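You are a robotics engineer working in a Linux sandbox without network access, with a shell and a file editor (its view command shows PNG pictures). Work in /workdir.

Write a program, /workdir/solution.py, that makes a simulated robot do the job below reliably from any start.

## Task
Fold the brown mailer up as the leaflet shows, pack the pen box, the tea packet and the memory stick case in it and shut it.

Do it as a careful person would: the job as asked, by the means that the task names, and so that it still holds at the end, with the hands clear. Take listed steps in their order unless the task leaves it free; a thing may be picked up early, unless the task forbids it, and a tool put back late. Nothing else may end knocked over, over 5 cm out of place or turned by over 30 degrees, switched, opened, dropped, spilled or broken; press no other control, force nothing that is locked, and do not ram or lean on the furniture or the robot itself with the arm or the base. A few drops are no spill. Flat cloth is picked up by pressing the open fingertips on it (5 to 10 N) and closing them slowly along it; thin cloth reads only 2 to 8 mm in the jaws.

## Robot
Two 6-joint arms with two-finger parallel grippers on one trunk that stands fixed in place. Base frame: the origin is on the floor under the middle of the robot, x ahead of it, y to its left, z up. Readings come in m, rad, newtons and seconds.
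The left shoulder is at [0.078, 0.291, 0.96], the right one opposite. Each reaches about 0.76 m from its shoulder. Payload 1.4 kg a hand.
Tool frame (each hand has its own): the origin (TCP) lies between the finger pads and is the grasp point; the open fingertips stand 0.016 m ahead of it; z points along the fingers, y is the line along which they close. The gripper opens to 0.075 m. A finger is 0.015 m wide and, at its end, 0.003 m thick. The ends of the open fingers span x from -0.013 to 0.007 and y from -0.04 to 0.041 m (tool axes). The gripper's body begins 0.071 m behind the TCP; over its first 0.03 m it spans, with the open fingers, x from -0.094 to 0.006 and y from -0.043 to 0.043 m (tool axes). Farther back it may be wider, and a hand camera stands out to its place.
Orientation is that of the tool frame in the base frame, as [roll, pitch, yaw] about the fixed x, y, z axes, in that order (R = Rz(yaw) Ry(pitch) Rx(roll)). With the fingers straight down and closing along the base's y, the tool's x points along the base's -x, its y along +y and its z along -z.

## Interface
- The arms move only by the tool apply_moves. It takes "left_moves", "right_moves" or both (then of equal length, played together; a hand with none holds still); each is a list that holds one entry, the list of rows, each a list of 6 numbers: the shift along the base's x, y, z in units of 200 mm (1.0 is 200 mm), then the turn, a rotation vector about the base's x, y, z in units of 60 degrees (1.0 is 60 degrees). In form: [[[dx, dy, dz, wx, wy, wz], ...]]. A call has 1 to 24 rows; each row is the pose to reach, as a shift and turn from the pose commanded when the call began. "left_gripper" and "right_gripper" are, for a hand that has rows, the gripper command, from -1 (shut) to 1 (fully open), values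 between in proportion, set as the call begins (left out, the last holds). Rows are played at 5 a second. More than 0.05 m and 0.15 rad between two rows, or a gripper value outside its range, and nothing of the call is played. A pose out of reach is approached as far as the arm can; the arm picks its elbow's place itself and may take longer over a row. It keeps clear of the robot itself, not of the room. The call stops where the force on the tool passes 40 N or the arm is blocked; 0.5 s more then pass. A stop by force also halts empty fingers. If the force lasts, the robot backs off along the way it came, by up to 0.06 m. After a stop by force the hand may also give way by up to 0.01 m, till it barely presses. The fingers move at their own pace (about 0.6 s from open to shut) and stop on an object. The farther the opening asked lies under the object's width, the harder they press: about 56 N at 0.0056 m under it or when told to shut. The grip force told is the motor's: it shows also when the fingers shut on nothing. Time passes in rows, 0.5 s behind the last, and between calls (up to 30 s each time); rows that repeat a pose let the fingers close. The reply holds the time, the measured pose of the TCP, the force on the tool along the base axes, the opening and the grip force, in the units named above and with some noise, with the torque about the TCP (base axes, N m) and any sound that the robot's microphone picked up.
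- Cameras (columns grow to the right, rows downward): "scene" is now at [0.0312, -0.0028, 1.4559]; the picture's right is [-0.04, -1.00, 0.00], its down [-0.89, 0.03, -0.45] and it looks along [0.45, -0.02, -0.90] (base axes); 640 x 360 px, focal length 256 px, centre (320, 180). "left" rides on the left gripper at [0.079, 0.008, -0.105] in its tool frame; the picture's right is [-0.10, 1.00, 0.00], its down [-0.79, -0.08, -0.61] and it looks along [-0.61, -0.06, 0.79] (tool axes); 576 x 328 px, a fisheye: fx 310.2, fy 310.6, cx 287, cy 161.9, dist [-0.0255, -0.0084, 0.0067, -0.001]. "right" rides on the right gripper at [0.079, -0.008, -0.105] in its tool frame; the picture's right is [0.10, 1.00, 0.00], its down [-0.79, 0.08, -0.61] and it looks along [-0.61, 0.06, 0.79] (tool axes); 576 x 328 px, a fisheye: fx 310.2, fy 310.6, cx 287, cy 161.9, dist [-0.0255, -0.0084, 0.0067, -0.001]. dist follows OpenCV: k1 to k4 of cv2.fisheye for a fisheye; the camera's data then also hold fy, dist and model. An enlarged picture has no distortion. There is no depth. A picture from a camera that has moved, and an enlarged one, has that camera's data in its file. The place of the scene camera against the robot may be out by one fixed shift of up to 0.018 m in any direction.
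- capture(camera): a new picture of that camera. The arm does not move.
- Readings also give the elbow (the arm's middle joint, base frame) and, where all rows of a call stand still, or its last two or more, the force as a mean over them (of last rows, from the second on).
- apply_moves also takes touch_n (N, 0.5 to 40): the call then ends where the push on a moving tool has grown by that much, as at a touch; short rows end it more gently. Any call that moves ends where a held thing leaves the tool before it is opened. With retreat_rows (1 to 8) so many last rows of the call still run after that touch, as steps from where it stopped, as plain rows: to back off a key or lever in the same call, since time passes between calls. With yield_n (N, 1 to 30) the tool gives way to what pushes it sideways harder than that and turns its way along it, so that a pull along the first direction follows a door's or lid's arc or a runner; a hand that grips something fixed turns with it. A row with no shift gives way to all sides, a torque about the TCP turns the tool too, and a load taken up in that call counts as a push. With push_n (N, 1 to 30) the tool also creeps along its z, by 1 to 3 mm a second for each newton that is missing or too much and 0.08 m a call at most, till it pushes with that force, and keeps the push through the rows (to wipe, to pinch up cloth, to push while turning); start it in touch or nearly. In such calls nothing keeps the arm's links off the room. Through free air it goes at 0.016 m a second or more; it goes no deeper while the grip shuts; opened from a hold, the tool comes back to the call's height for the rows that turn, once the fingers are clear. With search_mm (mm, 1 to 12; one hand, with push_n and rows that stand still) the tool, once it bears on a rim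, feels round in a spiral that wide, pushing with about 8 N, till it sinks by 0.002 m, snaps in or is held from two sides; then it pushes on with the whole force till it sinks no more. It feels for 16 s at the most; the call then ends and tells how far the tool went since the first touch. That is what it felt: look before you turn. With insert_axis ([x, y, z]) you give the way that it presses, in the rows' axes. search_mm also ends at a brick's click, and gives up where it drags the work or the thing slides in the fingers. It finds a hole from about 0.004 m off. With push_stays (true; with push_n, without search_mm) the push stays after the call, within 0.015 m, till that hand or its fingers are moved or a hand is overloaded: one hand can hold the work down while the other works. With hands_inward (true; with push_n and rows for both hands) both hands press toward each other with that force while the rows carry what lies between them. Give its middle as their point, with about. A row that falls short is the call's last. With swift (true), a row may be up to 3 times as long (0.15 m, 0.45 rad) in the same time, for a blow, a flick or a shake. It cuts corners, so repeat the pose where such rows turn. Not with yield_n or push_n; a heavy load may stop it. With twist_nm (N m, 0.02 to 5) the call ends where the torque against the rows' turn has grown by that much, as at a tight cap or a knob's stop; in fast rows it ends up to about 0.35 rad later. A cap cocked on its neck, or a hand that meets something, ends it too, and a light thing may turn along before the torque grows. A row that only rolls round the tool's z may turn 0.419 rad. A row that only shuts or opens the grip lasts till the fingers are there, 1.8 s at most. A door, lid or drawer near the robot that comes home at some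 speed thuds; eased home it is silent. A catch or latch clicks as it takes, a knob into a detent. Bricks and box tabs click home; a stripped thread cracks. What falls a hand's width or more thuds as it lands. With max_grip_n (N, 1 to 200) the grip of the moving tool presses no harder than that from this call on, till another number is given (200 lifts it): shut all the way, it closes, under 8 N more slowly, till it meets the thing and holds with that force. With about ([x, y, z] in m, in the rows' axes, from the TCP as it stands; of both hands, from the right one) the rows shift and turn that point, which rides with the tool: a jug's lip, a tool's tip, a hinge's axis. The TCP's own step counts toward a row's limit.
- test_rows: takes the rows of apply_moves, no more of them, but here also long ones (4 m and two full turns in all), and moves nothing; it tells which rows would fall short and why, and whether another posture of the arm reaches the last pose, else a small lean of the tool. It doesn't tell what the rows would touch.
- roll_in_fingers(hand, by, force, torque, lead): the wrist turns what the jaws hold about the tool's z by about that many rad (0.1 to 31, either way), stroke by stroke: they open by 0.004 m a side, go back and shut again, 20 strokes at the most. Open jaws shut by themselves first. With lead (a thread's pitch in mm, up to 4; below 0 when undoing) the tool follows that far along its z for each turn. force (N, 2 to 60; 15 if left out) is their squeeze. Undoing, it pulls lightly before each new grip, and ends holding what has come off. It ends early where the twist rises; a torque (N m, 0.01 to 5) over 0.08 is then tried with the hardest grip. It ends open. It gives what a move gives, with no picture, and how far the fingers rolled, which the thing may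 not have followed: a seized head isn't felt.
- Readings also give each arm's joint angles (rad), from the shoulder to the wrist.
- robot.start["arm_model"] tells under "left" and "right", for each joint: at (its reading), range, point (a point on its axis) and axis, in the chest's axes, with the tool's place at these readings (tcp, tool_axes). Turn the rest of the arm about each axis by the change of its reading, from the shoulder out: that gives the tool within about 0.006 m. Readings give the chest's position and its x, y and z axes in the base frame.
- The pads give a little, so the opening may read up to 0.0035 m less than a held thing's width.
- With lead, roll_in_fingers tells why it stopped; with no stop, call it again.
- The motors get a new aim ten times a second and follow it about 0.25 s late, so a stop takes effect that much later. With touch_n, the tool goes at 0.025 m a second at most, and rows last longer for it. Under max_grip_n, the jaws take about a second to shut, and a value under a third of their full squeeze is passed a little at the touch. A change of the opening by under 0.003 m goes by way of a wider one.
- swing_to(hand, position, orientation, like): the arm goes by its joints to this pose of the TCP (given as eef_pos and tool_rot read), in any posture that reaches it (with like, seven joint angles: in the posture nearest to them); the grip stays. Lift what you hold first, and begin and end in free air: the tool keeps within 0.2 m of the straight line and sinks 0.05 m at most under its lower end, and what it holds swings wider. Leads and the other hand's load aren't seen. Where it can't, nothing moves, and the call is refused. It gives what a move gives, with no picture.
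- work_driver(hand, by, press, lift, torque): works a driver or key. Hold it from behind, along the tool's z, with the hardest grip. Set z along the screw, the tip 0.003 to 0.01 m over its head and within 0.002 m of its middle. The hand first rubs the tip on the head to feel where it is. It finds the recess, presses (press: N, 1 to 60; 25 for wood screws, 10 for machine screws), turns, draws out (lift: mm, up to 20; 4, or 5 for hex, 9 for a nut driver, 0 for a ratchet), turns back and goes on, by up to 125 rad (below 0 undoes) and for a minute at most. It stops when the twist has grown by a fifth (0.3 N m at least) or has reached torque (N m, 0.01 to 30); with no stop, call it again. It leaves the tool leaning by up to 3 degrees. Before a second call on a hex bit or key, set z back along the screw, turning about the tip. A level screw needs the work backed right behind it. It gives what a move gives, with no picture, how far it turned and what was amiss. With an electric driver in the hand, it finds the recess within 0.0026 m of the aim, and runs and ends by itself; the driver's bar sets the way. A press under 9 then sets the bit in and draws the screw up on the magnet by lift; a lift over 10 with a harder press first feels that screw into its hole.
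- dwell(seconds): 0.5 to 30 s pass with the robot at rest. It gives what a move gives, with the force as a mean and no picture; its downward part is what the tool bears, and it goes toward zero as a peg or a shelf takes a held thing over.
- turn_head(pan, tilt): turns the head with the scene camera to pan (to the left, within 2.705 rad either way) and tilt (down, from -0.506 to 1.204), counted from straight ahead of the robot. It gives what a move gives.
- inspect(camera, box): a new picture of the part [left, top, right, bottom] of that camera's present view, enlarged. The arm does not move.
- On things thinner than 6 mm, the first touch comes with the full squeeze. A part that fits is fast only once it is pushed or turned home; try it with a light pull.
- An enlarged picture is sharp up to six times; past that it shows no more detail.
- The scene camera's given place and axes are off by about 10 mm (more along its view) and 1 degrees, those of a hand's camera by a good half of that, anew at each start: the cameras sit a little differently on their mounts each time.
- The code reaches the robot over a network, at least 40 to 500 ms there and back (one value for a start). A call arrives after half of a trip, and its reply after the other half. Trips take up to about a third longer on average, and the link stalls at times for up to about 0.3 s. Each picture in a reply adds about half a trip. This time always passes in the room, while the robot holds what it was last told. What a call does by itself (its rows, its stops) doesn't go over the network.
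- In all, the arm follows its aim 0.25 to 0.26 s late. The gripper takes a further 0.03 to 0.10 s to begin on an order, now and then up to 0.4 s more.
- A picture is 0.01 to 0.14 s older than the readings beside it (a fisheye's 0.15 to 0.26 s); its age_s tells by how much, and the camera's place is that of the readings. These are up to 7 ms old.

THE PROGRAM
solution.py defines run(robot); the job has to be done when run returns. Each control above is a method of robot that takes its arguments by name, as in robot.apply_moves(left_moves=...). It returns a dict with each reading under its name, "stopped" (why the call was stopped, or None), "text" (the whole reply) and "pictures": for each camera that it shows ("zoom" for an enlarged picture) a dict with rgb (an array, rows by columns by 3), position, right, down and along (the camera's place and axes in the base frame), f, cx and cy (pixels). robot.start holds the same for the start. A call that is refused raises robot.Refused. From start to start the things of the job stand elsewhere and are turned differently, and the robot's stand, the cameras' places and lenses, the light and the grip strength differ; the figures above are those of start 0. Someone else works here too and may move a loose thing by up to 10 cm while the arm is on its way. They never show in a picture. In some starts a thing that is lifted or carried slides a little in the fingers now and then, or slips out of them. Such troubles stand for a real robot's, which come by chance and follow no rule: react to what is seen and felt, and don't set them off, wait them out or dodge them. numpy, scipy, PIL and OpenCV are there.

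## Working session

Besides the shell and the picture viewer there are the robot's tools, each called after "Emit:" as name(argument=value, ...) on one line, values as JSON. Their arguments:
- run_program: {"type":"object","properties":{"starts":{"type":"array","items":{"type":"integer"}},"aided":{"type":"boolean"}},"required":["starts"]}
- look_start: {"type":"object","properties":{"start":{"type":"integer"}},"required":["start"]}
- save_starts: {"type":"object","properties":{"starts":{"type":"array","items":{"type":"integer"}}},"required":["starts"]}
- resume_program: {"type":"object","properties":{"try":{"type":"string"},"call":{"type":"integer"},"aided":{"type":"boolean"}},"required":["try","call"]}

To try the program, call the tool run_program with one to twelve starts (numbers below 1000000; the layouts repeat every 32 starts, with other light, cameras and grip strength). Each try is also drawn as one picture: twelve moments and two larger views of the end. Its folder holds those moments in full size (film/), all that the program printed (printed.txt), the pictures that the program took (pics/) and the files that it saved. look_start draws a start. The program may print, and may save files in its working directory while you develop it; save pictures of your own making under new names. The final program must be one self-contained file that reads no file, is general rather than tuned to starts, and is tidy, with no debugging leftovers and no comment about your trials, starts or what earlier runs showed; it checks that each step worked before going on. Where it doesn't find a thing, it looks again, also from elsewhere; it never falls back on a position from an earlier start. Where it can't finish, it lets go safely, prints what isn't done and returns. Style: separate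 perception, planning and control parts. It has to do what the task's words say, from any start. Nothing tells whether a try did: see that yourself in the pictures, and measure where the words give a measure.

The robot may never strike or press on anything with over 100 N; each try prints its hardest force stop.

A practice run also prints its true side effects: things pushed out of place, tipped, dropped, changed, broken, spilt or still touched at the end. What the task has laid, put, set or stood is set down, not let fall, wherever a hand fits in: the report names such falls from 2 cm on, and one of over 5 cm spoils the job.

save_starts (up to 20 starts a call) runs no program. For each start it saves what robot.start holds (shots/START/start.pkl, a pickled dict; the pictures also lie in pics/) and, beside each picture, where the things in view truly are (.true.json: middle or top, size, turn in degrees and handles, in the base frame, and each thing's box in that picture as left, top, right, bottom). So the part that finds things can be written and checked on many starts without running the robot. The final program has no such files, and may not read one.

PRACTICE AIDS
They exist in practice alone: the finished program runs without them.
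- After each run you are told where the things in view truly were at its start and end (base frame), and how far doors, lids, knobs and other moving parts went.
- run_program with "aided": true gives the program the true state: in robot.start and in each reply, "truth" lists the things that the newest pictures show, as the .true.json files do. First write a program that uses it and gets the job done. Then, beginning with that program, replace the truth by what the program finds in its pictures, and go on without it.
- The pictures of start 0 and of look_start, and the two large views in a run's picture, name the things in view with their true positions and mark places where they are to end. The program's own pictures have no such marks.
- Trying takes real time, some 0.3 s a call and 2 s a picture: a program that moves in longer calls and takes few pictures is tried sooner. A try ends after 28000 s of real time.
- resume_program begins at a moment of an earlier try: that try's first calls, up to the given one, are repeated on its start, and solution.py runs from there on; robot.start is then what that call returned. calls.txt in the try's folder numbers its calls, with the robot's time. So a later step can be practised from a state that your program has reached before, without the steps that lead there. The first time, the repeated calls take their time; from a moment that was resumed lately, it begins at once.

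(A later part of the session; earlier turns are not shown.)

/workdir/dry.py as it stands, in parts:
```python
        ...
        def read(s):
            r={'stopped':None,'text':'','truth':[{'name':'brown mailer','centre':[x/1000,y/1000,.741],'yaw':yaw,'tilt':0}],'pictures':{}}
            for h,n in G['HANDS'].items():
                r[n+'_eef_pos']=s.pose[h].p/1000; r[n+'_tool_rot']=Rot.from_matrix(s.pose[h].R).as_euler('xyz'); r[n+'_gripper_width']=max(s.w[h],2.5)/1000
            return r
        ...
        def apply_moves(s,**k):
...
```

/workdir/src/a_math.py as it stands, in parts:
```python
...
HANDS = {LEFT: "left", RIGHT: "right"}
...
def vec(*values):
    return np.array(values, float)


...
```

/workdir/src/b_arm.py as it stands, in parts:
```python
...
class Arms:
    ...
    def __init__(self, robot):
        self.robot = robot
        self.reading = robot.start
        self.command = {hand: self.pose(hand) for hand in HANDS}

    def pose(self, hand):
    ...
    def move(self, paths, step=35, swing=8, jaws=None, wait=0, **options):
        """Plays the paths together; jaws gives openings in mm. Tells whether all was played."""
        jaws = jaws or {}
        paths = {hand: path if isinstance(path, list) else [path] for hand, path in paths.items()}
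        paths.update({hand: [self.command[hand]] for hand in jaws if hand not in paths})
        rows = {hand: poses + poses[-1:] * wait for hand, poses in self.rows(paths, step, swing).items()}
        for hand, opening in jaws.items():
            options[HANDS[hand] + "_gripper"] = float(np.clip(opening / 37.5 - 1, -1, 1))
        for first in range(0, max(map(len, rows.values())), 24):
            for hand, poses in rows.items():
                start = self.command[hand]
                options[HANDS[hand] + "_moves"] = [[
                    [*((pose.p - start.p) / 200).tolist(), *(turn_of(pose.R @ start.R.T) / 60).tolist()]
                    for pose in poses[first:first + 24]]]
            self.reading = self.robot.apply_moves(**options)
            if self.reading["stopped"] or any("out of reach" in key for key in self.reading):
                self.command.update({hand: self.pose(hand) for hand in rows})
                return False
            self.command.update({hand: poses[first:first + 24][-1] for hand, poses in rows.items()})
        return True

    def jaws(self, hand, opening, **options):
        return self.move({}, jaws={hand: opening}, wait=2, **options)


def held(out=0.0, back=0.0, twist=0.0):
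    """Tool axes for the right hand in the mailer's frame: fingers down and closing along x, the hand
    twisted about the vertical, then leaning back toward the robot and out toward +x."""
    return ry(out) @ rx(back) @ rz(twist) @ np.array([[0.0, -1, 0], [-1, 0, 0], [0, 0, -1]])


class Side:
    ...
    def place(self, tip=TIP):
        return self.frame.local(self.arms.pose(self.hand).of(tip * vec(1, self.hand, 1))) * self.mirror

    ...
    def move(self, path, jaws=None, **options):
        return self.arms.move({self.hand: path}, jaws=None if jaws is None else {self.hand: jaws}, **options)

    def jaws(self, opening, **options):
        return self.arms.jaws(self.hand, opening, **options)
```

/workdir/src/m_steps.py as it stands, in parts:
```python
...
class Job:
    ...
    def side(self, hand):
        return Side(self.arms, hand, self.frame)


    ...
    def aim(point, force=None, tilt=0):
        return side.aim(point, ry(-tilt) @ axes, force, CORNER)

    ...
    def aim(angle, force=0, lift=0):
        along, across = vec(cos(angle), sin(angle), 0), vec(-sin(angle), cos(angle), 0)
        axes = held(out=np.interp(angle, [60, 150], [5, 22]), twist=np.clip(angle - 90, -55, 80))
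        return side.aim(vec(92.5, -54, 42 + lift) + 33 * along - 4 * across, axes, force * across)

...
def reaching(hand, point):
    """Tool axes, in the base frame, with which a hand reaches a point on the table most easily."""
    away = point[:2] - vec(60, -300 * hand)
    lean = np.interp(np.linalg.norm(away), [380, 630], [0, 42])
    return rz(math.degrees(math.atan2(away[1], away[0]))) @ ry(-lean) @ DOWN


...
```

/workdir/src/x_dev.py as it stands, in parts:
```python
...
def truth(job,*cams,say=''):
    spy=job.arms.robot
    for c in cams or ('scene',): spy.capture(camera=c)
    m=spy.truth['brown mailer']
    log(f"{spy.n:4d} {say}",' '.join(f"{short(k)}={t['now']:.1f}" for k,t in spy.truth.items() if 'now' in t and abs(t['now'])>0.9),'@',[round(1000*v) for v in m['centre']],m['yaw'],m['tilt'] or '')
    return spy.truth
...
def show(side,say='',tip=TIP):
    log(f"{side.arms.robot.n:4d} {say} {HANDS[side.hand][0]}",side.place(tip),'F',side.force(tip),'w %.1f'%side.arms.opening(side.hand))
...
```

```bash
cd /workdir && cat src/m_steps.py
```

```text
# ---------------------------------------------------------------- the steps

CORNER = vec(6, 0, 16)


class Job:
    def __init__(self, robot):
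        self.arms = Arms(robot)
        self.frame = None

    def side(self, hand):
        return Side(self.arms, hand, self.frame)


def rest(job, hand, height=140):
    """Takes a hand up and out of the way."""
    side = job.side(hand)
    here, axes = side.place(), side.axes()
    side.move([side.aim(vec(here[0], here[1], max(here[2], height - 30)), axes), side.aim(vec(220, -20, height), held(out=10))])


def pin(job, hand, x, y, axes, force=20):
    """Presses the blank on the table with shut fingers."""
    side = job.side(hand)
    side.move([side.aim(vec(x, y, 90), axes), side.aim(vec(x, y, 15), axes)], jaws=0)
    side.move(side.aim(vec(x, y, 4), axes, vec(0, 0, -force)), step=10)
    show(side, 'pin')


def unpin(job, hand):
    side = job.side(hand)
    here, axes = side.place(), side.axes()
    side.move([side.aim(here + vec(0, 0, 5), axes), side.aim(here + vec(0, 0, 40), axes)], step=12)


Flap = namedtuple("Flap", "hinge length stiff")
EAR = Flap(92.5, 49.5, 1.6)
WALL = Flap(54.0, 70.6, 3.0)
STRIP = Flap(95.7, 146.3, 0.9)


def radial(angle):
    return vec(cos(angle), 0, sin(angle)), vec(-sin(angle), 0, cos(angle))


def lift_edge(side, flap, y, axes, push, angle, follow):
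    """Lifts a flap by friction on its cut edge. Returns where its hinge was felt, or None if it slipped off."""
    def aim(point, force=None, tilt=0):
        return side.aim(point, ry(-tilt) @ axes, force, CORNER)

    edge = flap.hinge + flap.length
    side.move([aim(vec(edge + 12, y, 70)), aim(vec(edge + 12, y, 10))], jaws=0)
    side.move(aim(vec(edge + 12, y, 0), vec(0, 0, -3)), step=8)
    table = side.place(CORNER)[2]
    side.move(aim(vec(edge - 1, y, table), vec(-push - 0.6, 0, -2)), step=6)
    touch = side.place(CORNER)
    show(side, 'edge %.1f' % table, CORNER)
    hinge = touch - vec(flap.length, 0, 0)
    path = []
    for a in np.linspace(0, angle, 9):
        along, across = radial(a)
        force = -push * along + flap.stiff * np.interp(a, [0, 13], [0, 1]) * across
        path.append(aim(hinge + flap.length * along, force, follow * a))
    side.move(path, step=6)
    top = side.place(CORNER)
    bearing = -side.force(CORNER) @ along
    show(side, 'lifted %.1f' % bearing, CORNER)
    truth(JOB, HANDS[side.hand])
    side.move([aim(top + vec(6, 0, 4), None, follow * angle), aim(vec(edge + 12, y, top[2] + 5))], step=12)
    return hinge + vec(0.5 * push - 2, 0, 1.5) if bearing > push / 2 else None


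def pry(side, flap, y, axes, push, angle):
    """Creases a flat flap so that it stays off the table. Returns where its hinge was felt."""
    for lean, follow in ((0, 0.4), (0, 0.4), (-5, 0.2), (5, 0.5), (-9, 0.3), (0, 0)):
        hinge = lift_edge(side, flap, y, ry(lean) @ axes, push, angle, follow)
        if hinge is not None:
            return hinge
    raise Failed("a flap could not be lifted off the table")


def swing(side, flap, hinge, axes, lean, angles, depth=12):
    """The path on which a finger that leans outward carries a flap round from below."""
    path = []
    for a in angles:
        along, across = radial(a)
        point = hinge + flap.length * along - 3.5 * across - depth * radial(max(100 - lean, a))[0]
        force = flap.stiff * (np.interp(a, [15, 50, 160], [0.3, 1.1, 1.7]) * across - np.interp(a, [30, 70], [1, 0]) * along)
        path.append(side.aim(point, axes, force))
    return path


def slip_under(side, flap, hinge, axes, reach):
    side.move([side.aim(hinge + vec(flap.length + 16, 0, 25), axes),
               side.aim(hinge + vec(flap.length + 12, 0, 0), axes, vec(0, 0, -1.5)),
               side.aim(hinge + vec(flap.length - reach, 0, 0), axes, vec(-1.5, 0, -1))], step=8)


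def fold_back_ear(job, hand):
    side = job.side(hand)
    pin(job, -hand, 25, 15, held(out=28))
    hinge = pry(side, EAR, 85, held(out=-8, back=12, twist=-14), 5, 50)
    truth(job, HANDS[hand], say='pried')
    axes = held(out=40)
    slip_under(side, EAR, hinge, axes, 10)
    path = swing(side, EAR, hinge, axes, 40, span(15, 168, 10))
    side.move(path, step=8, wait=5)
    show(side, 'peak')
    truth(job, HANDS[hand])
    side.move(path[-2:6:-1] + [side.aim(hinge + vec(25, 0, 70), axes)], step=12)
    truth(job, HANDS[hand], say='folded')
    rest(job, hand)
    unpin(job, -hand)
    rest(job, -hand)


def front_side(job):
    return Side(job.arms, RIGHT, job.frame @ Pose(np.zeros(3), rz(-90)))


def about(pose, frame, point, rotation):
    """The pose turned about a point, both turn and point given in the frame."""
    centre, R = frame.of(point), frame.R @ rotation @ frame.R.T
    return Pose(centre + R @ (pose.p - centre), R @ pose.R)


def pinch(side, spot, axes, opening=45, back_off=60, **options):
    side.move([side.aim(spot - back_off * axes[:, 2], axes), side.aim(spot, axes)], jaws=opening, step=25)
    side.jaws(0, **options)
    show(side, 'pinched')


def crease_front_wall(job):
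    """Holds the front wall on the table and tips the rest of the blank up by an ear."""
    side = job.side(LEFT)
    pin(job, RIGHT, 45, -82, held(out=30, back=-5, twist=70))
    pinch(side, vec(92.5, 78, 22), held(out=5, back=6), back_off=45, max_grip_n=200)
    start = job.arms.command[LEFT]
    path = [about(start, job.frame, vec(0, -54, 0), rx(a)) for a in span(0, 55, 6)]
    side.move(path, step=14, wait=2)
    show(side); truth(job)
    side.move(path[:3:-1], step=14)
    unpin(job, RIGHT)
    side.move(path[3::-1] + [start], step=14)
    let_go(job, LEFT)
    truth(job)


def raise_front_wall(job):
    side = front_side(job)
    pin(job, LEFT, 20, 30, held(out=31, back=5), 22)
    axes = held(10, -22, 178)
    hinge = vec(WALL.hinge, 30, 1.5)
    side.move([side.aim(hinge + vec(85, 0, 60), axes), side.aim(hinge + vec(80, 0, 5), axes)], jaws=0, step=20)
    path = []
    for a in span(10, 130, 10):
        along, across = radial(a)
        force = np.interp(a, [20, 35, 130], [0.5, 3.3, 4.5]) * across - np.interp(a, [45, 90], [5, 0]) * along
        path.append(side.aim(hinge + WALL.length * along - 3.5 * across - 15 * radial(max(90, a))[0], axes, force))
    side.move(path[:3], step=9)
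    show(side); truth(job, 'right')
    side.move(path[3:], step=9)
    show(side); truth(job, 'right')
    for a, force in ((145, 12), (155, 17), (163, 18)):
        along, across = radial(a)
        side.move(side.aim(hinge + 57 * along - 3 * across, axes, force * across), step=8, wait=2)
        show(side); truth(job, 'right')
    side.move(path[:4:-1] + [side.aim(hinge + vec(50, 0, 85), axes)], step=14)
    truth(job, 'right', say='free')
    unpin(job, LEFT)
    for hand in HANDS:
        rest(job, hand)
    truth(job)


def pinch_front_wall(job, hand):
    """Takes the front wall between the jaws, sets the mailer straight by it and presses it on the table."""
    axes = held(out=35, twist=90)
    pinch(job.side(hand), vec(48, -54, 42), axes, back_off=75, max_grip_n=200)
    grip = job.frame.inverse() @ job.arms.pose(hand)
    job.frame = job.stand
    pose = job.frame @ grip
    job.arms.move({hand: [pose.shifted(2 * UP), bearing(job, hand, pose, 12, vec(20 * hand, -54, 0))]}, step=12, swing=4)
    show(job.side(hand), 'wall held'); truth(job, HANDS[hand])


def let_go(job, hand, opening=30, back_off=60):
    side = job.side(hand)
    here, axes = side.place(), side.axes()
    side.move(side.aim(here, axes), step=10)
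    side.jaws(opening)
    side.move(side.aim(here - back_off * axes[:, 2], axes), step=20)


def fold_front_ear(job, hand):
    side = job.side(hand)
    pinch_front_wall(job, -hand)

    def aim(angle, force=0, lift=0):
        along, across = vec(cos(angle), sin(angle), 0), vec(-sin(angle), cos(angle), 0)
        axes = held(out=np.interp(angle, [60, 150], [5, 22]), twist=np.clip(angle - 90, -55, 80))
        return side.aim(vec(92.5, -54, 42 + lift) + 33 * along - 4 * across, axes, force * across)

    side.move([aim(-100, 0, 50), aim(-100)], jaws=0, step=25)
    for first, last in ((-100, -30), (-30, 45), (45, 110), (110, 150), (150, 175)):
        side.move([aim(a, np.interp(a, [-60, 0, 150, 175], [0, 2.5, 3.5, 8])) for a in span(first, last, 12)], step=10)
        show(side); truth(job, HANDS[hand])
    side.move([aim(a) for a in span(175, 75, 20)] + [aim(75, 0, 50)], step=14)
    truth(job, HANDS[hand], say='free')
    rest(job, hand)
    let_go(job, -hand)
    rest(job, -hand)
    truth(job)


INNER_TIP = vec(0, 39, 16)


def strip_end(outer, bend):
    """Where a side strip ends when its outer wall stands at one angle and the rest is bent by another."""
    return (vec(95.7, 0, 1.5) + 71.3 * radial(outer)[0] + 6.6 * radial(outer + bend / 2)[0]
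            + 68.4 * radial(outer + bend)[0])


def behind_strip(outer, bend, lean, depth=18):
    """Where a fingertip goes to carry the strip's end, and the way it pushes."""
    along, across = radial(outer + bend)
    return strip_end(outer, bend) - 3.5 * across - depth * radial(max(100 - lean, outer + bend))[0], across


def crease_strip(job, hand):
    """Lifts the mailer by its pinched front wall, slips a finger under a side strip and bends that up."""
    side, holder = job.side(hand), job.side(-hand)
    holding, level = job.arms.command[-hand], job.arms.pose(-hand)
    axes = held(out=44, back=18)
    job.arms.move({-hand: [level, level.shifted(38 * UP)],
                   hand: [side.aim(vec(265, 0, 90), axes), side.aim(vec(262, 0, 8), axes)]}, jaws={hand: 0}, step=25)
    truth(job)
    side.move(side.aim(vec(222, 0, 4), axes), step=12)
    holder.move([level, holding], step=10)
    show(side); truth(job)
    path = []
    for outer in span(0, 92, 8):
        bend = np.interp(outer, [0, 25, 90], [0, 22, 32])
        point, across = behind_strip(outer, bend, 44)
        path.append(side.aim(point, axes, np.interp(outer, [0, 20, 80, 92], [0.5, 1.2, 1.5, 2.5]) * across
                             - np.interp(outer, [20, 45], [1.5, 0]) * radial(outer)[0]))
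    side.move(path[:4], step=12)
    show(side); truth(job)
    side.move(path[4:], step=12, wait=2)
    show(side); truth(job)
    side.move(path[:4:-1] + [side.aim(vec(235, 0, 95), axes), side.aim(vec(235, 0, 170), axes)], step=20)
    truth(job)


def bearing(job, hand, pose, force, point):
    """The command with which a hand that holds the mailer presses it down at a point."""
    return pushing(hand, pose, -force * UP, pose.local(job.frame.of(point)))


def raise_back_wall(job):
    """Swings the back wall up by its left ear, in strokes with a new grip each, and keeps it there."""
    side = job.side(LEFT)
    pin(job, RIGHT, 30, -5, held(out=14, back=22), 14)
    hinge = vec(92.5, 54, 1.5)
    angle = 0
    for goal in (56, 82, 88):
        pinch(side, hinge + rx(angle) @ vec(0, 38, 18), held(out=3, back=-2), opening=30, back_off=45, max_grip_n=200)
        start = job.arms.command[LEFT]
        path = [about(start, job.frame, vec(0, 54, 1.5), rx(a)) for a in span(0, goal - angle + 2, 6)]
        side.move(path, step=12, wait=1)
        show(side); truth(job)
        if goal < 88:
            rest_angle = 0.57 * (goal - 13)
            side.move(path[:int((rest_angle - angle) / 6):-1] + [about(start, job.frame, vec(0, 54, 1.5), rx(rest_angle - angle))], step=14)
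            let_go(job, LEFT, 30, 35)
            angle = rest_angle
            upd(job); side = job.side(LEFT)
    side.move(bearing(job, LEFT, job.arms.pose(LEFT), 14, vec(-35, 37, 0)), step=10)
    truth(job)
    unpin(job, RIGHT)
    rest(job, RIGHT, 190)
    for _ in range(4):
        error = 88 - truth(job).get('back wall', {'now': 88})['now']
        if abs(error) < 1.5:
            break
        if abs(error) > 15:
            raise Failed("the back wall is not up")
        job.frame = true_frame(job)
        side.move(about(job.arms.command[LEFT], job.frame, vec(0, 54, 0), rx(error)), step=10)


def roll(job, hand):
    """Stands a side wall up, rolls its inner wall over the ears and squeezes the tabs home."""
    side = job.side(hand)

    def aim(outer, bend, lean, opening, force=2.0):
        point, across = behind_strip(outer, bend, lean)
        return side.aim(point, held(out=lean, back=30), force * across, vec(0, opening / 2 + 1.5, 16))

    first = aim(38, 5, 15, 75, 0)
    side.move([first.shifted(70 * UP), first], jaws=75, step=30)
    side.move([aim(a, np.interp(a, [45, 90], [8, 30]), 15, 75, np.interp(a, [45, 70], [0, 1.5])) for a in span(38, 90, 9)], step=12)
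    show(side, tip=INNER_TIP); truth(job)
    for opening, bends, leans in ((75, (30, 80), (15, 20)), (62, (80, 115), (20, 10)), (46, (115, 145), (10, 4)),
                                  (28, (145, 165), (4, 0))):
        side.move([aim(90, b, np.interp(b, bends, leans), opening) for b in span(*bends, 9)], jaws=opening, step=9)
    axes = held(back=30)
    side.move(side.aim(vec(92.4, 0, 24), axes), jaws=0, wait=4, max_grip_n=200)
    side.move(side.aim(vec(92.4, 0, 24), axes), jaws=0, wait=4, max_grip_n=5)
    show(side); truth(job, HANDS[hand])
    side.move(side.aim(vec(92.4, 0, 18), axes, vec(0, 0, -7)), step=6, wait=1)
    show(side); truth(job, HANDS[hand])
    side.move(side.aim(side.place(), axes), jaws=30, wait=2, max_grip_n=200)
    side.move(side.aim(vec(92.4, -30, 110), axes), step=20)
    truth(job, HANDS[hand])


def reaching(hand, point):
    """Tool axes, in the base frame, with which a hand reaches a point on the table most easily."""
    away = point[:2] - vec(60, -300 * hand)
    lean = np.interp(np.linalg.norm(away), [380, 630], [0, 42])
    return rz(math.degrees(math.atan2(away[1], away[0]))) @ ry(-lean) @ DOWN


def slide(job, goal, press=7):
    """Drags the flat blank to the goal under two fingertips."""
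    spots = {LEFT: vec(-150, 0, 3), RIGHT: vec(195, 0, 3)}

    def aim(hand, frame, lift=0, force=None):
        point = frame.of(spots[hand]) + lift * UP
        R = reaching(hand, point)
        pose = Pose(point - R @ TIP, R)
        return pose if force is None else pushing(hand, pose, force)

    start = job.frame
    job.arms.move({hand: [aim(hand, start, 100), aim(hand, start, 15)] for hand in HANDS}, jaws={LEFT: 0, RIGHT: 0})
    job.arms.move({hand: aim(hand, start, 0, -press * UP) for hand in HANDS}, step=8)
    paths = {}
    for hand in HANDS:
        way = goal.of(spots[hand]) - start.of(spots[hand])
        force = press * (0.5 * way / max(np.linalg.norm(way), 4) - UP)
        paths[hand] = [aim(hand, start.toward(goal, part), 0, force) for part in np.linspace(0, 1, 5)]
    job.arms.move(paths, step=15)
    for hand in HANDS: show(Side(job.arms, hand, goal))
    job.arms.move({hand: [aim(hand, goal, 0, -press * UP), aim(hand, goal, 60)] for hand in HANDS}, step=15)
```

```bash
cd /workdir && cat src/x_dev.py src/y_try.py build.py dry.py lg.sh
```

```text
# ================================================================ development harness
import pickle, base64, builtins, traceback, io
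np.set_printoptions(precision=1, suppress=True, linewidth=170)
def log(*a,**k):
    if OFFLINE: builtins.print(*a,**k); return
    with open('log.txt','a') as f: builtins.print(*a,file=f,**k)
class Spy:
    def __init__(s,robot,n):
        s.r=robot; s.n=n; s.start=robot.start; s.Refused=robot.Refused; s.truth={}; s.last=robot.start; s.rec=[]; s.note(robot.start)
    def note(s,r):
        for t in r.get('truth') or []: s.truth[t['name'].replace('brown mailer ','')]=t
        if 'left_eef_pos' in r: s.last=r
    def __getattr__(s,name):
        def call(**k):
            r=getattr(s.r,name)(**k); s.n+=1; s.note(r)
            s.rec.append((s.n,name,{a:b for a,b in r.items() if a not in ('text','pictures')}))
            extra=[l for l in r['text'].split('\n') if l and not l.startswith(('clock','left_','right_','chest','head','left joints','right joints','truth','[{','stops so far','taken'))]
            if extra and name!='inspect': log('  !!',s.n,' | '.join(extra)[:230])
            if r.get('stopped') and name=='apply_moves' and 'touch_n' not in k and 'left the tool' not in r['stopped']: raise RuntimeError('stopped')
            return r
        return call
SHORT={'front wall':'FW','back wall':'BW','lid':'lid','tuck':'tuck'}
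def short(k):
    k=k.replace('lid wing','wing').replace('lid tuck','tuck')
    return SHORT.get(k) or (k[0].upper()+''.join(w[0] for w in k.split()[1:]) if k.split()[0] in('left','right') else k)
def truth(job,*cams,say=''):
    spy=job.arms.robot
    for c in cams or ('scene',): spy.capture(camera=c)
    m=spy.truth['brown mailer']
    log(f"{spy.n:4d} {say}",' '.join(f"{short(k)}={t['now']:.1f}" for k,t in spy.truth.items() if 'now' in t and abs(t['now'])>0.9),'@',[round(1000*v) for v in m['centre']],m['yaw'],m['tilt'] or '')
    return spy.truth
def true_frame(job):
    m=job.arms.robot.truth['brown mailer']
    return Pose(vec(m['centre'][0]*1000,m['centre'][1]*1000,740),rz(m['yaw']))
def show(side,say='',tip=TIP):
    log(f"{side.arms.robot.n:4d} {say} {HANDS[side.hand][0]}",side.place(tip),'F',side.force(tip),'w %.1f'%side.arms.opening(side.hand))
def run(robot):
    state=pickle.loads(base64.b64decode(STATE)) if STATE else None
    spy=Spy(robot,state['n'] if state else 0)
    job=Job(spy); globals()['JOB']=job
    if state:
        spy.truth={**state['truth'],**spy.truth}
        job.__dict__.update(eval(state['job'])); job.arms.command=eval(state['command']); job.arms.reading=state['reading']
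    try:
        for name in TODO:
            log('==',name)
            eval(name,globals(),{'job':job})
            if not OFFLINE:
                with np.printoptions(precision=12,threshold=100000):
                    st=dict(n=spy.n,truth=spy.truth,job=repr({k:v for k,v in job.__dict__.items() if k not in ('arms','eyes','robot')}),command=repr(job.arms.command),reading={k:v for k,v in job.arms.reading.items() if k not in('pictures','text','truth')})
                pickle.dump(st,open('state_%03d.pkl'%spy.n,'wb')); log('   state',spy.n)
    except Exception: log(*[l[:150] for l in traceback.format_exc().split('\n')[5:] if l.startswith(('  File','<run','R','T','V','K','N','I','A','F'))][-5:],sep='\n')
    if not OFFLINE: pickle.dump(spy.rec,open('rec.pkl','wb'))
array=np.array
def setup(job):
    job.frame=true_frame(job)
    job.arms.robot.turn_head(pan=0.2,tilt=1.15)
def upd(job,*c):
    truth(job,*c); job.frame=true_frame(job)
def place(job,x,y,yaw=-90):
    goal=Pose(vec(x,y,740),rz(yaw))
    for k in range(4):
        if np.linalg.norm(job.frame.p-goal.p)<5 and abs(job.frame.yaw-yaw)<1.5: break
        slide(job,goal); upd(job)
        if OFFLINE: job.frame=goal
    for h in HANDS: rest(job,h)

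def tabs(job,hand):
    side=job.side(hand)
    def rep(say):
        t=truth_quiet(job,HANDS[hand]); n=HANDS[hand]
        log(job.arms.robot.n,say,*['%.1f'%t[n+k]['now'] for k in(' outer wall',' wall top',' inner wall') if n+k in t],'w %.1f'%job.arms.opening(hand),'g',job.arms.reading[n+'_grasp_force'],side.place(),side.force())
    at=lambda f=None,out=0: side.aim(vec(92.4,0,24),held(out=out,back=30),f)
    side.move(at(),jaws=0,wait=6,max_grip_n=200); rep('full')
    side.move(at(),jaws=0,wait=3); rep('full')
    for g in (20,10,5):
        side.move(at(),jaws=0,wait=8,max_grip_n=g); rep(('g',g))
    side.move(at(vec(0,0,-15)),step=8,wait=2); rep('down')
    side.move(at(vec(0,0,-15),-5),step=8,wait=2); rep('tilt')
    side.move(at(),step=10); rep('back')
    side.jaws(30,max_grip_n=200); rep('open')
def truth_quiet(job,*cams):
    for c in cams: job.arms.robot.capture(camera=c)
    return job.arms.robot.truth
"""build.py 'step1;step2' [run call] : dev build"""
import sys,glob,base64,os
def source(): return ''.join(open(f).read() for f in sorted(glob.glob('/workdir/src/[a-w]_*.py')))
def dev(todo,state=b'',offline=False):
    extra=''.join(open(f).read() for f in sorted(glob.glob('/workdir/src/[x-z]_*.py')))
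    return source()+extra+f"\nTODO={todo!r}\nSTATE={base64.b64encode(state).decode()!r}\nOFFLINE={offline}\n"
if __name__=='__main__':
    todo=[t.strip() for t in sys.argv[1].split(';')]; state=b''
    if len(sys.argv)>2:
        d=glob.glob(f'/workdir/runs/{int(sys.argv[2]):03d}_*')[0]
        state=open(f'{d}/state_{int(sys.argv[3]):03d}.pkl','rb').read(); print('resume',os.path.basename(d),sys.argv[3])
    s=dev(todo,state); compile(s,'solution.py','exec'); open('/workdir/solution.py','w').write(s)
"""dry.py 'step;step' [x y yaw]: offline reach and clearance check"""
import sys; sys.path.insert(0,'/workdir/dev')
import numpy as np, build, geom
from scipy.spatial.transform import Rotation as Rot
def dry(todo,x=380,y=80,yaw=-90,verbose=False):
    G={}; exec(build.dev(todo,offline=True),G)
    Pose=G['Pose']; real=G['pushing']; extra={}
    G['pushing']=lambda hand,pose,force,tip=G['TIP']: (extra.__setitem__(hand,force),pose)[1]
    G['exerted']=lambda hand,*a: extra.get(hand,np.zeros(3))
    class Fake:
        Refused=RuntimeError
        def __init__(s):
            s.pose={-1:Pose(np.array([250,400,950.]),G['DOWN']),1:Pose(np.array([250,-400,950.]),G['DOWN'])}; s.w={-1:75,1:75}; s.start=s.read(); s.rows=[]
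        def read(s):
            r={'stopped':None,'text':'','truth':[{'name':'brown mailer','centre':[x/1000,y/1000,.741],'yaw':yaw,'tilt':0}],'pictures':{}}
            for h,n in G['HANDS'].items():
                r[n+'_eef_pos']=s.pose[h].p/1000; r[n+'_tool_rot']=Rot.from_matrix(s.pose[h].R).as_euler('xyz'); r[n+'_gripper_width']=max(s.w[h],2.5)/1000
            return r
        def capture(s,**k): return s.read()
        turn_head=dwell=inspect=capture
        def apply_moves(s,**k):
            p0=dict(s.pose); N=max(len(k[n+'_moves'][0]) for n in ('left','right') if n+'_moves' in k)
            for h,n in G['HANDS'].items():
                if n+'_gripper' in k: s.w[h]=(k[n+'_gripper']+1)*37.5
            for i in range(N):
                for h,n in G['HANDS'].items():
                    if n+'_moves' in k:
                        r=np.array(k[n+'_moves'][0][i]); s.pose[h]=Pose(p0[h].p+r[:3]*200,G['turn'](r[3:]*60)@p0[h].R)
                s.rows.append((dict(s.pose),dict(s.w),sys._getframe(2).f_back.f_lineno,where()))
            return s.read()
    def where():
        f=sys._getframe(2); out=[]
        while f:
            if f.f_code.co_name not in('move','call','jaws','run','dry','<module>','apply_moves'): out.append(f'{f.f_code.co_name}:{f.f_lineno-f.f_code.co_firstlineno}')
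            f=f.f_back
        return '<'.join(out[:3])
    fake=Fake(); G['log']=(print if verbose else lambda *a,**k: print(*a,**k) if 'File' in str(a) else None); G['run'](fake)
    res={}
    for k,(P,w,ln,wh) in enumerate(fake.rows):
        e=res.setdefault(wh,dict(m=9,gap=999,ax=999,plate=999,table=999))
        for h in P:
            q,m=G['joints_for'](h,P[h])
            if m<e['m']: e['m']=m; e['j']=G['HANDS'][h][0]+(str(1+int(np.argmin(np.minimum(q-G['JOINT_LOW'],G['JOINT_HIGH']-q)))) if abs(m-np.minimum(q-G['JOINT_LOW'],G['JOINT_HIGH']-q).min())<1e-9 else 'reach')
        if k%2: continue
        A={h:geom.arm_parts(G['HANDS'][h],P[h].p/1000,P[h].R,w[h]) for h in P}
        if np.linalg.norm(P[1].p-P[-1].p)<350:
            g=geom.gap({a:b[::3] for a,b in A[1].items()},{a:b[::3] for a,b in A[-1].items()})
            if g[0]*1000<e['gap']: e['gap']=g[0]*1000; e['parts']=g[1:]
        ax={h:P[h].of([[-44,0,-t] for t in np.linspace(114,204,5)]) for h in P}
        e['ax']=min(e['ax'],np.linalg.norm(ax[1][:,None]-ax[-1][None],axis=2).min())
        for h in P:
            for n,v in A[h].items():
                if n[0]!='f' or n=='fore': e['table']=min(e['table'],v[:,2].min()*1000-740)
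                d=np.hypot(np.maximum(v[:,0]-.15,0),np.maximum(abs(v[:,2]-.88)-.02,0)).min()*1000
                if n not in('fore',): e['plate']=min(e['plate'],d)
    for wh,e in res.items():
        bad=e['m']<0.15 or e['gap']<20 or e['ax']<145 or e['plate']<30 or e['table']<15
        if bad or verbose: print(f"{'**' if bad else '  '}{wh:50s} margin {e['m']:.2f} {e['j']} gap {e['gap']:.0f} {e.get('parts','')} axes {e['ax']:.0f} plate {e['plate']:.0f} table {e['table']:.0f}")
    return fake,G
if __name__=='__main__':
    todo=[t.strip() for t in sys.argv[1].split(';')]
    poses=[tuple(map(float,a.split(','))) for a in sys.argv[2:] if a!='-v'] or [(370,80,-90),(420,50,-90)]
    for p in poses: print('POSE',p); dry(todo,*p,verbose='-v' in sys.argv)
R=$(ls -d /workdir/runs/* | tail -1); [ -n "$1" ] && R=$(ls -d /workdir/runs/$1_*); cat $R/log.txt; tail -5 $R/printed.txt
```

```bash
cd /workdir && ls v dev pics | head -120; ls runs | tail -8; ls runs/044_start9 runs/044_start9/pics | head -60; sh lg.sh 043; cat dev/geom.py; cat mont.py
```

```text
dev:
e1.py
e10.py
e11.py
e12.py
e13.py
e14.py
e15.py
e2.py
e3.py
e4.py
e5.py
e6.py
e7.py
e8.py
e9.py
fitclear.py
fitclear2.py
fitk.py
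geom.py
kin0.py
lay.py
lib0.py
rect.py
t1.py
t_ik.py

pics:

v:
a.png
b.png
037_start9
038_start9
039_start9
040_start9
041_start9
042_start9
043_start9
044_start9
runs/044_start9:
calls.txt
film
film.png
log.txt
pics
printed.txt
rec.pkl
solution.py
state_226.pkl
state_227.pkl
state_228.pkl
state_229.pkl
state_233.pkl
state_234.pkl
state_245.pkl
state_246.pkl
state_261.pkl
state_264.pkl
state_265.pkl
state_266.pkl
state_269.pkl

runs/044_start9/pics:
270_right.json
270_right.png
276_scene.json
276_scene.png
280_right.json
280_right.png
281_scene.json
281_scene.png
283_scene.json
283_scene.png
286_scene.json
286_scene.png
288_scene.json
288_scene.png
290_scene.json
290_scene.png
292_scene.json
292_scene.png
293_scene.json
293_scene.png
296_scene.json
296_scene.png
303_left.json
303_left.png
305_left.json
305_left.png
308_left.json
308_left.png
315_left.json
315_left.png
316_right.json
316_right.png
317_scene.json
317_scene.png
== tabs(job,RIGHT)
207 full 89.9 69.8 110.3 w 8.7 g 49.9 [88.9 -0.6 32. ] [-0.7  1.5 -3.8]
209 full 89.9 69.8 110.3 w 8.7 g 50.0 [88.9 -0.6 32. ] [-0.7  1.5 -3.8]
211 ('g', 20) 90.0 69.7 110.3 w 9.3 g 21.5 [88.8 -0.7 32. ] [-0.7  1.5 -3.8]
213 ('g', 10) 90.0 69.7 110.3 w 9.3 g 11.6 [88.8 -0.7 32. ] [-0.7  1.5 -3.9]
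215 ('g', 5) 90.0 69.8 110.2 w 9.6 g 6.2 [88.8 -0.7 32. ] [-0.7  1.5 -3.8]
  !! 216 heard: click, click
217 down 89.7 81.8 98.5 w 10.3 g 4.8 [91.2 -5.   9.9] [ 2.3 -1.5 -8. ]
219 tilt 90.3 81.8 98.5 w 9.8 g 3.8 [90.9 -8.3  8.1] [ 2.  -0.6 -8.2]
221 back 89.7 81.9 98.4 w 10.3 g 3.8 [88.6 -4.1 10.9] [ 2.4 -1.3  7. ]
223 open 89.7 81.9 98.1 w 30.0 g 0.0 [90.3 -0.9 21. ] [ 0.8 -0.4  1.8]
   state 223
import sys; sys.path.insert(0,'/workdir/dev')
from lib0 import *
from builtins import print
from scipy.spatial import cKDTree
def _box(x0,x1,y0,y1,t0,t1,st=6):
    g=lambda a,b: np.linspace(a,b,max(2,int(abs(b-a)/st)+2))
    P=np.stack(np.meshgrid(g(x0,x1),g(y0,y1),g(t0,t1),indexing='ij'),-1)
    m=np.ones(P.shape[:3],bool); m[1:-1,1:-1,1:-1]=False
    return P[m]
def _cyl(a,b,r,st=7):
    a=np.array(a,float);b=np.array(b,float); F=frame(b-a,x=[0.3,0.5,0.81]); out=[]
    for t in np.linspace(0,1,int(np.linalg.norm(b-a)/st)+2):
        for rr in ([r] if 0<t<1 else np.linspace(r/3,r,3)):
            an=np.linspace(0,2*np.pi,int(2*np.pi*rr/st)+3)[:-1]
            out.append(a+(b-a)*t+rr*(np.outer(np.cos(an),F[:,0])+np.outer(np.sin(an),F[:,1])))
    return np.vstack(out)
_cache={}
def hand_parts(hand,w):
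    """w opening in mm; parts in tool frame, mm"""
    key=(hand,round(w))
    if key in _cache: return _cache[key]
    parts={}
    for s,n in ((1,'f+'),(-1,'f-')):
        pts=[]
        for t in list(np.arange(0,30,2.))+list(np.arange(30,88,4.)):
            th=2+0.17*t if t<29 else 7+0.37*(t-29); x0=max(-7-0.93*t,-94)
            pts.append(_box(x0,6,s*w/2,s*(w/2+th),t,t,3 if t<30 else 5))
        parts[n]=np.unique(np.vstack(pts),axis=0)
    parts['base']=np.vstack([_box(-94,6,s*w/2,s*(w/2+30),87,103) for s in (1,-1)])
    parts['rail']=_box(-80,-10,-43-w/2*0.6,43+w/2*0.6,95,132)
    parts['motor']=_cyl((-44,0,132),(-44,0,215),33)
    c=8*SIDE[hand]
    parts['cam']=_box(62,98,c-17,c+17,112,155)
    parts['stick']=_box(-11,79,-5,5,145,155)
    for k in parts: parts[k]=parts[k]*[1,1,-1]+[0,0,16]
    _cache[key]=parts
    return parts
def arm_parts(hand,p,R,w):
    out={k:p+v@R.T/1000 for k,v in hand_parts(hand,w).items()}
    q,m=ik(hand,p,R)
    if q is not None:
        P,A,t,_=chain(hand,q)
        out['l4']=_cyl(P[4]*1000,P[3]*1000,33,10)/1000
        out['j4']=_cyl((P[3]-A[3]*0.04)*1000,(P[3]+A[3]*0.04)*1000,33,10)/1000
        e=unit(P[3]-P[2]); out['fore']=_cyl(P[3]*1000,(P[3]-0.2*e)*1000,35,12)/1000
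    return out
def gap(A,B):
    best=(1,None,None)
    for kb,vb in B.items():
        T=cKDTree(vb)
        for ka,va in A.items():
            d=T.query(va,distance_upper_bound=best[0])[0].min()
            if d<best[0]: best=(d,ka,kb)
    return best
import sys
from PIL import Image, ImageDraw
def mont(files,out,cols=3,scale=1.0,labels=None):
    ims=[Image.open(f).convert('RGB') if isinstance(f,str) else f for f in files]
    w=max(int(i.width*scale) for i in ims);h=max(int(i.height*scale) for i in ims)
    rows=(len(ims)+cols-1)//cols
    M=Image.new('RGB',(w*cols,h*rows))
    for k,i in enumerate(ims):
        i=i.resize((int(i.width*scale),int(i.height*scale)),Image.LANCZOS)
        d=ImageDraw.Draw(i)
        d.text((3,3),labels[k] if labels else (files[k][-30:] if isinstance(files[k],str) else str(k)),fill=(255,255,0))
        M.paste(i,((k%cols)*w,(k//cols)*h))
    M.save(out)
if __name__=='__main__':
    mont(sys.argv[4:],sys.argv[1],int(sys.argv[2]),float(sys.argv[3]))
```

View /workdir/start0/pics/000_scene.png

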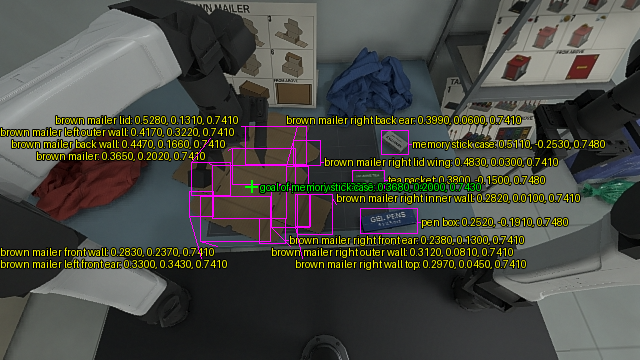

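```bash
cd /workdir && sh lg.sh 044 | tail -50; cat runs/044_start9/calls.txt | tail -5; cat shots/9/pics/000_scene.true.json | head -c 2500
```

```text
== let_go(job,LEFT)
   state 226
== setattr(job,"stand",Pose(vec(400,50,740),rz(-90)))
   state 226
== rest(job,LEFT,190)
   state 227
== rest(job,RIGHT,190)
   state 228
== upd(job)
 229  Rfe=89.5 FW=89.6 Riw=97.7 Row=89.6 Rwt=81.7 Rbe=89.5 Lfe=95.0 BW=82.5 Lbe=90.5 Rw=1.2 @ [399, 65, 741] -110.0 
   state 229
== pinch_front_wall(job,RIGHT)
 231 pinched r [ 47.1 -53.8  45.2] F [-0.8  0.2 -1.7] w 2.4
 232 wall held r [ 53.7 -56.2  41.1] F [  0.2  -0.1 -12.2] w 2.4
 233  Rfe=89.5 FW=91.1 Riw=97.2 Row=89.7 Rwt=82.1 Rbe=89.9 Lfe=95.0 BW=82.5 Lbe=90.5 Rw=1.2 @ [397, 46, 741] -93.0 
   state 233
== upd(job)
 234  Rfe=89.5 FW=91.1 Riw=97.2 Row=89.7 Rwt=82.1 Rbe=89.9 Lfe=95.0 BW=82.5 Lbe=90.5 Rw=1.2 @ [397, 46, 741] -93.0 
   state 234
== crease_strip(job,LEFT)
 236  Rfe=89.5 FW=91.1 Riw=97.2 Row=89.7 Rwt=82.1 Rbe=89.9 Lfe=95.0 BW=82.5 Lbe=90.5 Rw=1.2 @ [390, 41, 767] -93.0 2
 238  l [231.4   5.4   6.8] F [-3.3  0.8 -2.5] w 0.1
 239  Rfe=89.5 FW=91.1 Riw=97.2 Row=89.7 Rwt=82.1 Rbe=89.9 Lfe=95.0 BW=82.5 Low=4.5 Lwt=3.6 Lbe=90.5 Liw=3.3 Rw=1.2 @ [391, 41, 741] -93.0 
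 240  l [195.5   3.   81.4] F [-1.4 -0.7  0.3] w 0.1
 241  Rfe=89.5 FW=91.1 Riw=97.2 Row=89.7 Rwt=82.1 Rbe=89.9 Lfe=95.0 BW=82.5 Low=29.0 Lwt=11.2 Lbe=90.5 Liw=10.4 Rw=1.2 @ [391, 41, 741] -93.0 
 242  l [ 68.1  -2.  119.8] F [-2.8  0.3 -1.1] w 0.1
 243  Rfe=89.5 FW=91.1 Riw=97.2 Row=89.7 Rwt=82.1 Rbe=89.9 Lfe=95.0 BW=82.5 Low=90.5 Lwt=18.7 Lbe=91.3 Liw=12.8 Rw=1.2 @ [391, 41, 741] -93.0 
 245  Rfe=89.5 FW=91.1 Riw=97.2 Row=89.7 Rwt=82.1 Rbe=89.9 Lfe=95.0 BW=82.5 Low=90.5 Lwt=5.9 Lbe=91.3 Liw=1.4 Rw=1.2 @ [392, 41, 741] -93.0 
   state 245
== upd(job)
 246  Rfe=89.5 FW=91.1 Riw=97.2 Row=89.7 Rwt=82.1 Rbe=89.9 Lfe=95.0 BW=82.5 Low=90.5 Lwt=5.9 Lbe=91.3 Liw=1.4 Rw=1.2 @ [392, 41, 741] -93.0 
   state 246
== roll(job,LEFT)
 248  l [ 73.4  -2.3 123.8] F [-1.9  0.7 -1.5] w 75.1
 249  Rfe=89.5 FW=91.1 Riw=97.2 Row=89.7 Rwt=82.1 Rbe=89.9 Lfe=95.0 BW=82.5 Low=90.5 Lwt=17.2 Lbe=91.3 Liw=10.5 Rw=1.2 @ [392, 41, 741] -93.0 
 255  l [87.6  3.6 30.3] F [ 0.3  1.6 -3.5] w 9.3
 256  Rfe=89.5 FW=91.1 Riw=97.2 Row=89.7 Rwt=82.1 Rbe=89.9 Lfe=90.0 BW=82.6 Low=90.3 Lwt=67.1 Lbe=90.0 Liw=112.9 Rw=1.2 @ [394, 41, 741] -94.0 
 257  l [88.6  3.5 24.3] F [ -0.    1.6 -10.6] w 9.6
 258  Rfe=89.5 FW=91.1 Riw=97.2 Row=89.7 Rwt=82.1 Rbe=89.9 Lfe=90.0 BW=82.6 Low=90.3 Lwt=68.2 Lbe=90.0 Liw=111.7 Rw=1.2 @ [394, 41, 741] -94.0 
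 261  Rfe=89.5 FW=91.1 Riw=97.2 Row=89.7 Rwt=82.1 Rbe=89.9 Lfe=90.0 BW=82.6 Low=51.5 Lwt=46.2 Lbe=88.2 Liw=65.4 Rw=1.2 @ [394, 41, 741] -94.0 
   state 261
== let_go(job,RIGHT)
   state 264
== rest(job,LEFT,190)
   state 265
== rest(job,RIGHT,190)
   state 266
== upd(job,"left","right","scene")
 269  Rfe=89.5 FW=91.1 Riw=97.3 Row=89.7 Rwt=82.1 Rbe=89.9 Lfe=90.0 BW=82.6 Low=51.4 Lwt=46.1 Lbe=88.2 Liw=65.4 Rw=1.1 @ [394, 41, 741] -93.0 
   state 269
265 405.4 s apply_moves
266 408.8 s apply_moves
267 408.9 s capture
268 409.1 s capture
269 409.3 s capture
{"time_s": 0.0, "things": [{"name": "brown mailer", "centre": [0.386, 0.118, 0.741], "size": [0.191, 0.108, 0.003], "yaw": -95.0, "tilt": 0, "foot_top_z": [0.74, 0.743], "box": [212, 201, 282, 245]}, {"name": "pen box", "centre": [0.492, -0.293, 0.748], "size": [0.148, 0.042, 0.016], "yaw": -81.0, "tilt": 0, "foot_top_z": [0.74, 0.756], "box": [349, 151, 397, 178]}, {"name": "brown mailer inside", "top": [0.39, 0.118, 0.743], "size": [0.147, 0.081], "yaw": -95.0}, {"name": "tea packet", "centre": [0.329, -0.28, 0.748], "size": [0.09, 0.052, 0.016], "yaw": 95.0, "tilt": 0, "foot_top_z": [0.74, 0.756], "box": [369, 197, 405, 223]}, {"name": "memory stick case", "centre": [0.601, -0.323, 0.748], "size": [0.075, 0.04, 0.016], "yaw": 50.0, "tilt": 0, "foot_top_z": [0.74, 0.756], "box": [359, 129, 384, 144]}, {"name": "brown mailer right front ear", "centre": [0.288, 0.01, 0.741], "handles": [[0.291, -0.008, 0.741]], "moves": "turns", "axis": [-1.0, 0.08, 0.0], "pivot": [0.288, 0.034, 0.741], "now": -0.0, "shut_open": [90.0, 0.0], "box": [281, 234, 301, 260]}, {"name": "brown mailer front wall", "centre": [0.297, 0.126, 0.741], "moves": "turns", "axis": [0.08, 1.0, 0.0], "pivot": [0.332, 0.123, 0.741], "now": 0.0, "shut_open":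 [90.0, 0.0], "box": [212, 235, 284, 271]}, {"name": "brown mailer right inner wall", "centre": [0.368, -0.089, 0.741], "handles": [[0.366, -0.117, 0.741]], "moves": "turns", "axis": [-1.0, 0.08, 0.0], "pivot": [0.371, -0.055, 0.741], "now": 0.0, "shut_open": [90.0, 0.0], "box": [306, 196, 334, 230]}, {"name": "brown mailer right outer wall", "centre": [0.375, -0.013, 0.741], "moves": "turns", "axis": [-1.0, 0.08, 0.0], "pivot": [0.378, 0.023, 0.741], "now": -0.0, "shut_open": [90.0, 0.0], "box": [280, 197, 308, 235]}, {"name": "brown mailer right wall top", "centre": [0.372, -0.051, 0.741], "moves": "turns", "axis": [-1.0, 0.08, 0.0], "pivot": [0.372, -0.048, 0.741], "now": 0.0, "shut_open": [90.0, 0.0], "box": [304, 198, 310, 231]}, {"name": "brown mailer right back ear", "centre": [0.464, -0.005, 0.741], "handles": [[0.459, -0.023, 0.741]], "moves": "turns", "axis": [-1.0, 0.08, 0.0], "pivot": [0.468, 0.019, 0.741], "now": 0.0, "shut_open": [90.0, 0.0], "box": [278, 181, 295, 200]}, {"name": "brown mailer left front ear", "centre": [0.308, 0.242, 0.741], "handles": [[0.313, 0.259, 0.741]], "moves": "turns", "axis": [1.0, -0.08, 0.0], "pivot": [0.304, 0.218, 0.741], "now": -0.0, "shut_open": [90.0, 0.0], "box": [193, 245, 214, 271]}, {"na
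```

View /workdir/runs/044_start9/pics/317_scene.png

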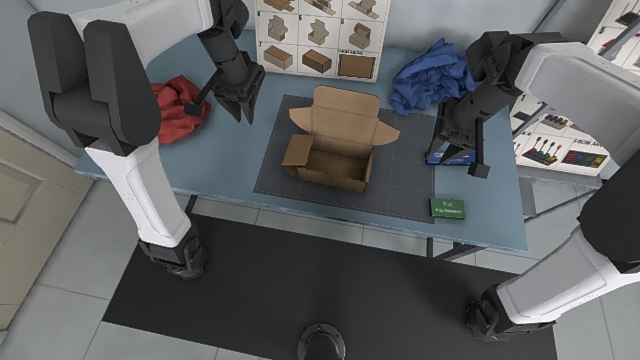

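```bash
cd /workdir && python3 - <<'E'
import re
s=open('src/b_arm.py').read()
s=s.replace("""        self.reading = robot.start
""","""        self.reading = robot.start
        self.clicks = 0
""")
s=s.replace("""            self.reading = self.robot.apply_moves(**options)
""","""            self.reading = self.robot.apply_moves(**options)
            self.clicks += str(self.reading.get("heard", "")).count("click")
""")
open('src/b_arm.py','w').write(s)
s=open('src/m_steps.py').read()
a=s.index("    axes = held(back=30)\n    side.move(side.aim(vec(92.4, 0, 24), axes), jaws=0, wait=4, max_grip_n=200)")
b=s.index("def reaching(")
s=s[:a]+'''    axes = held(back=30)
    before = job.arms.clicks
    side.move(side.aim(vec(92.4, 0, 24), axes), jaws=0, wait=3, max_grip_n=200)
    for press in (12, 16, 16):
        side.jaws(0, max_grip_n=5)
        show(side); truth(job, HANDS[hand])
        for z in (20, 14, 8):
            side.move(side.aim(vec(92.4, 0, z), axes, vec(0, 0, -press)), step=8, wait=1)
            show(side); truth(job, HANDS[hand])
            if job.arms.clicks >= before + 2:
                break
        side.move(side.aim(side.place(), axes), step=10)
        if job.arms.clicks >= before + 2:
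            break
        side.jaws(0, max_grip_n=200)
        show(side); truth(job, HANDS[hand])
        side.jaws(14)
        side.move(side.aim(vec(92.4, 0, 30), axes), step=10)
    side.jaws(30, max_grip_n=200)
    side.move(side.aim(vec(92.4, -30, 110), axes), step=20)
    truth(job, HANDS[hand])


'''+s[b:]
open('src/m_steps.py','w').write(s)
s=open('src/x_dev.py').read()
s=s.replace("""for k,t in spy.truth.items() if 'now' in t and abs(t['now'])>0.9)""","""for k,t in spy.truth.items() if 'now' in t and (say=='all' or abs(t['now']-SEEN.get(k,0))>0.45))""")
s=s.replace("""    return spy.truth
def true_frame""","""    SEEN.update({k:t['now'] for k,t in spy.truth.items() if 'now' in t and abs(t['now']-SEEN.get(k,0))>0.45})
    return spy.truth
SEEN={}
def true_frame""")
open('src/x_dev.py','w').write(s)
E
python3 build.py 'roll(job,LEFT);let_go(job,RIGHT);rest(job,LEFT,190);rest(job,RIGHT,190);upd(job,"left","right","scene")' 44 246
```

```text
resume 044_start9 246
```

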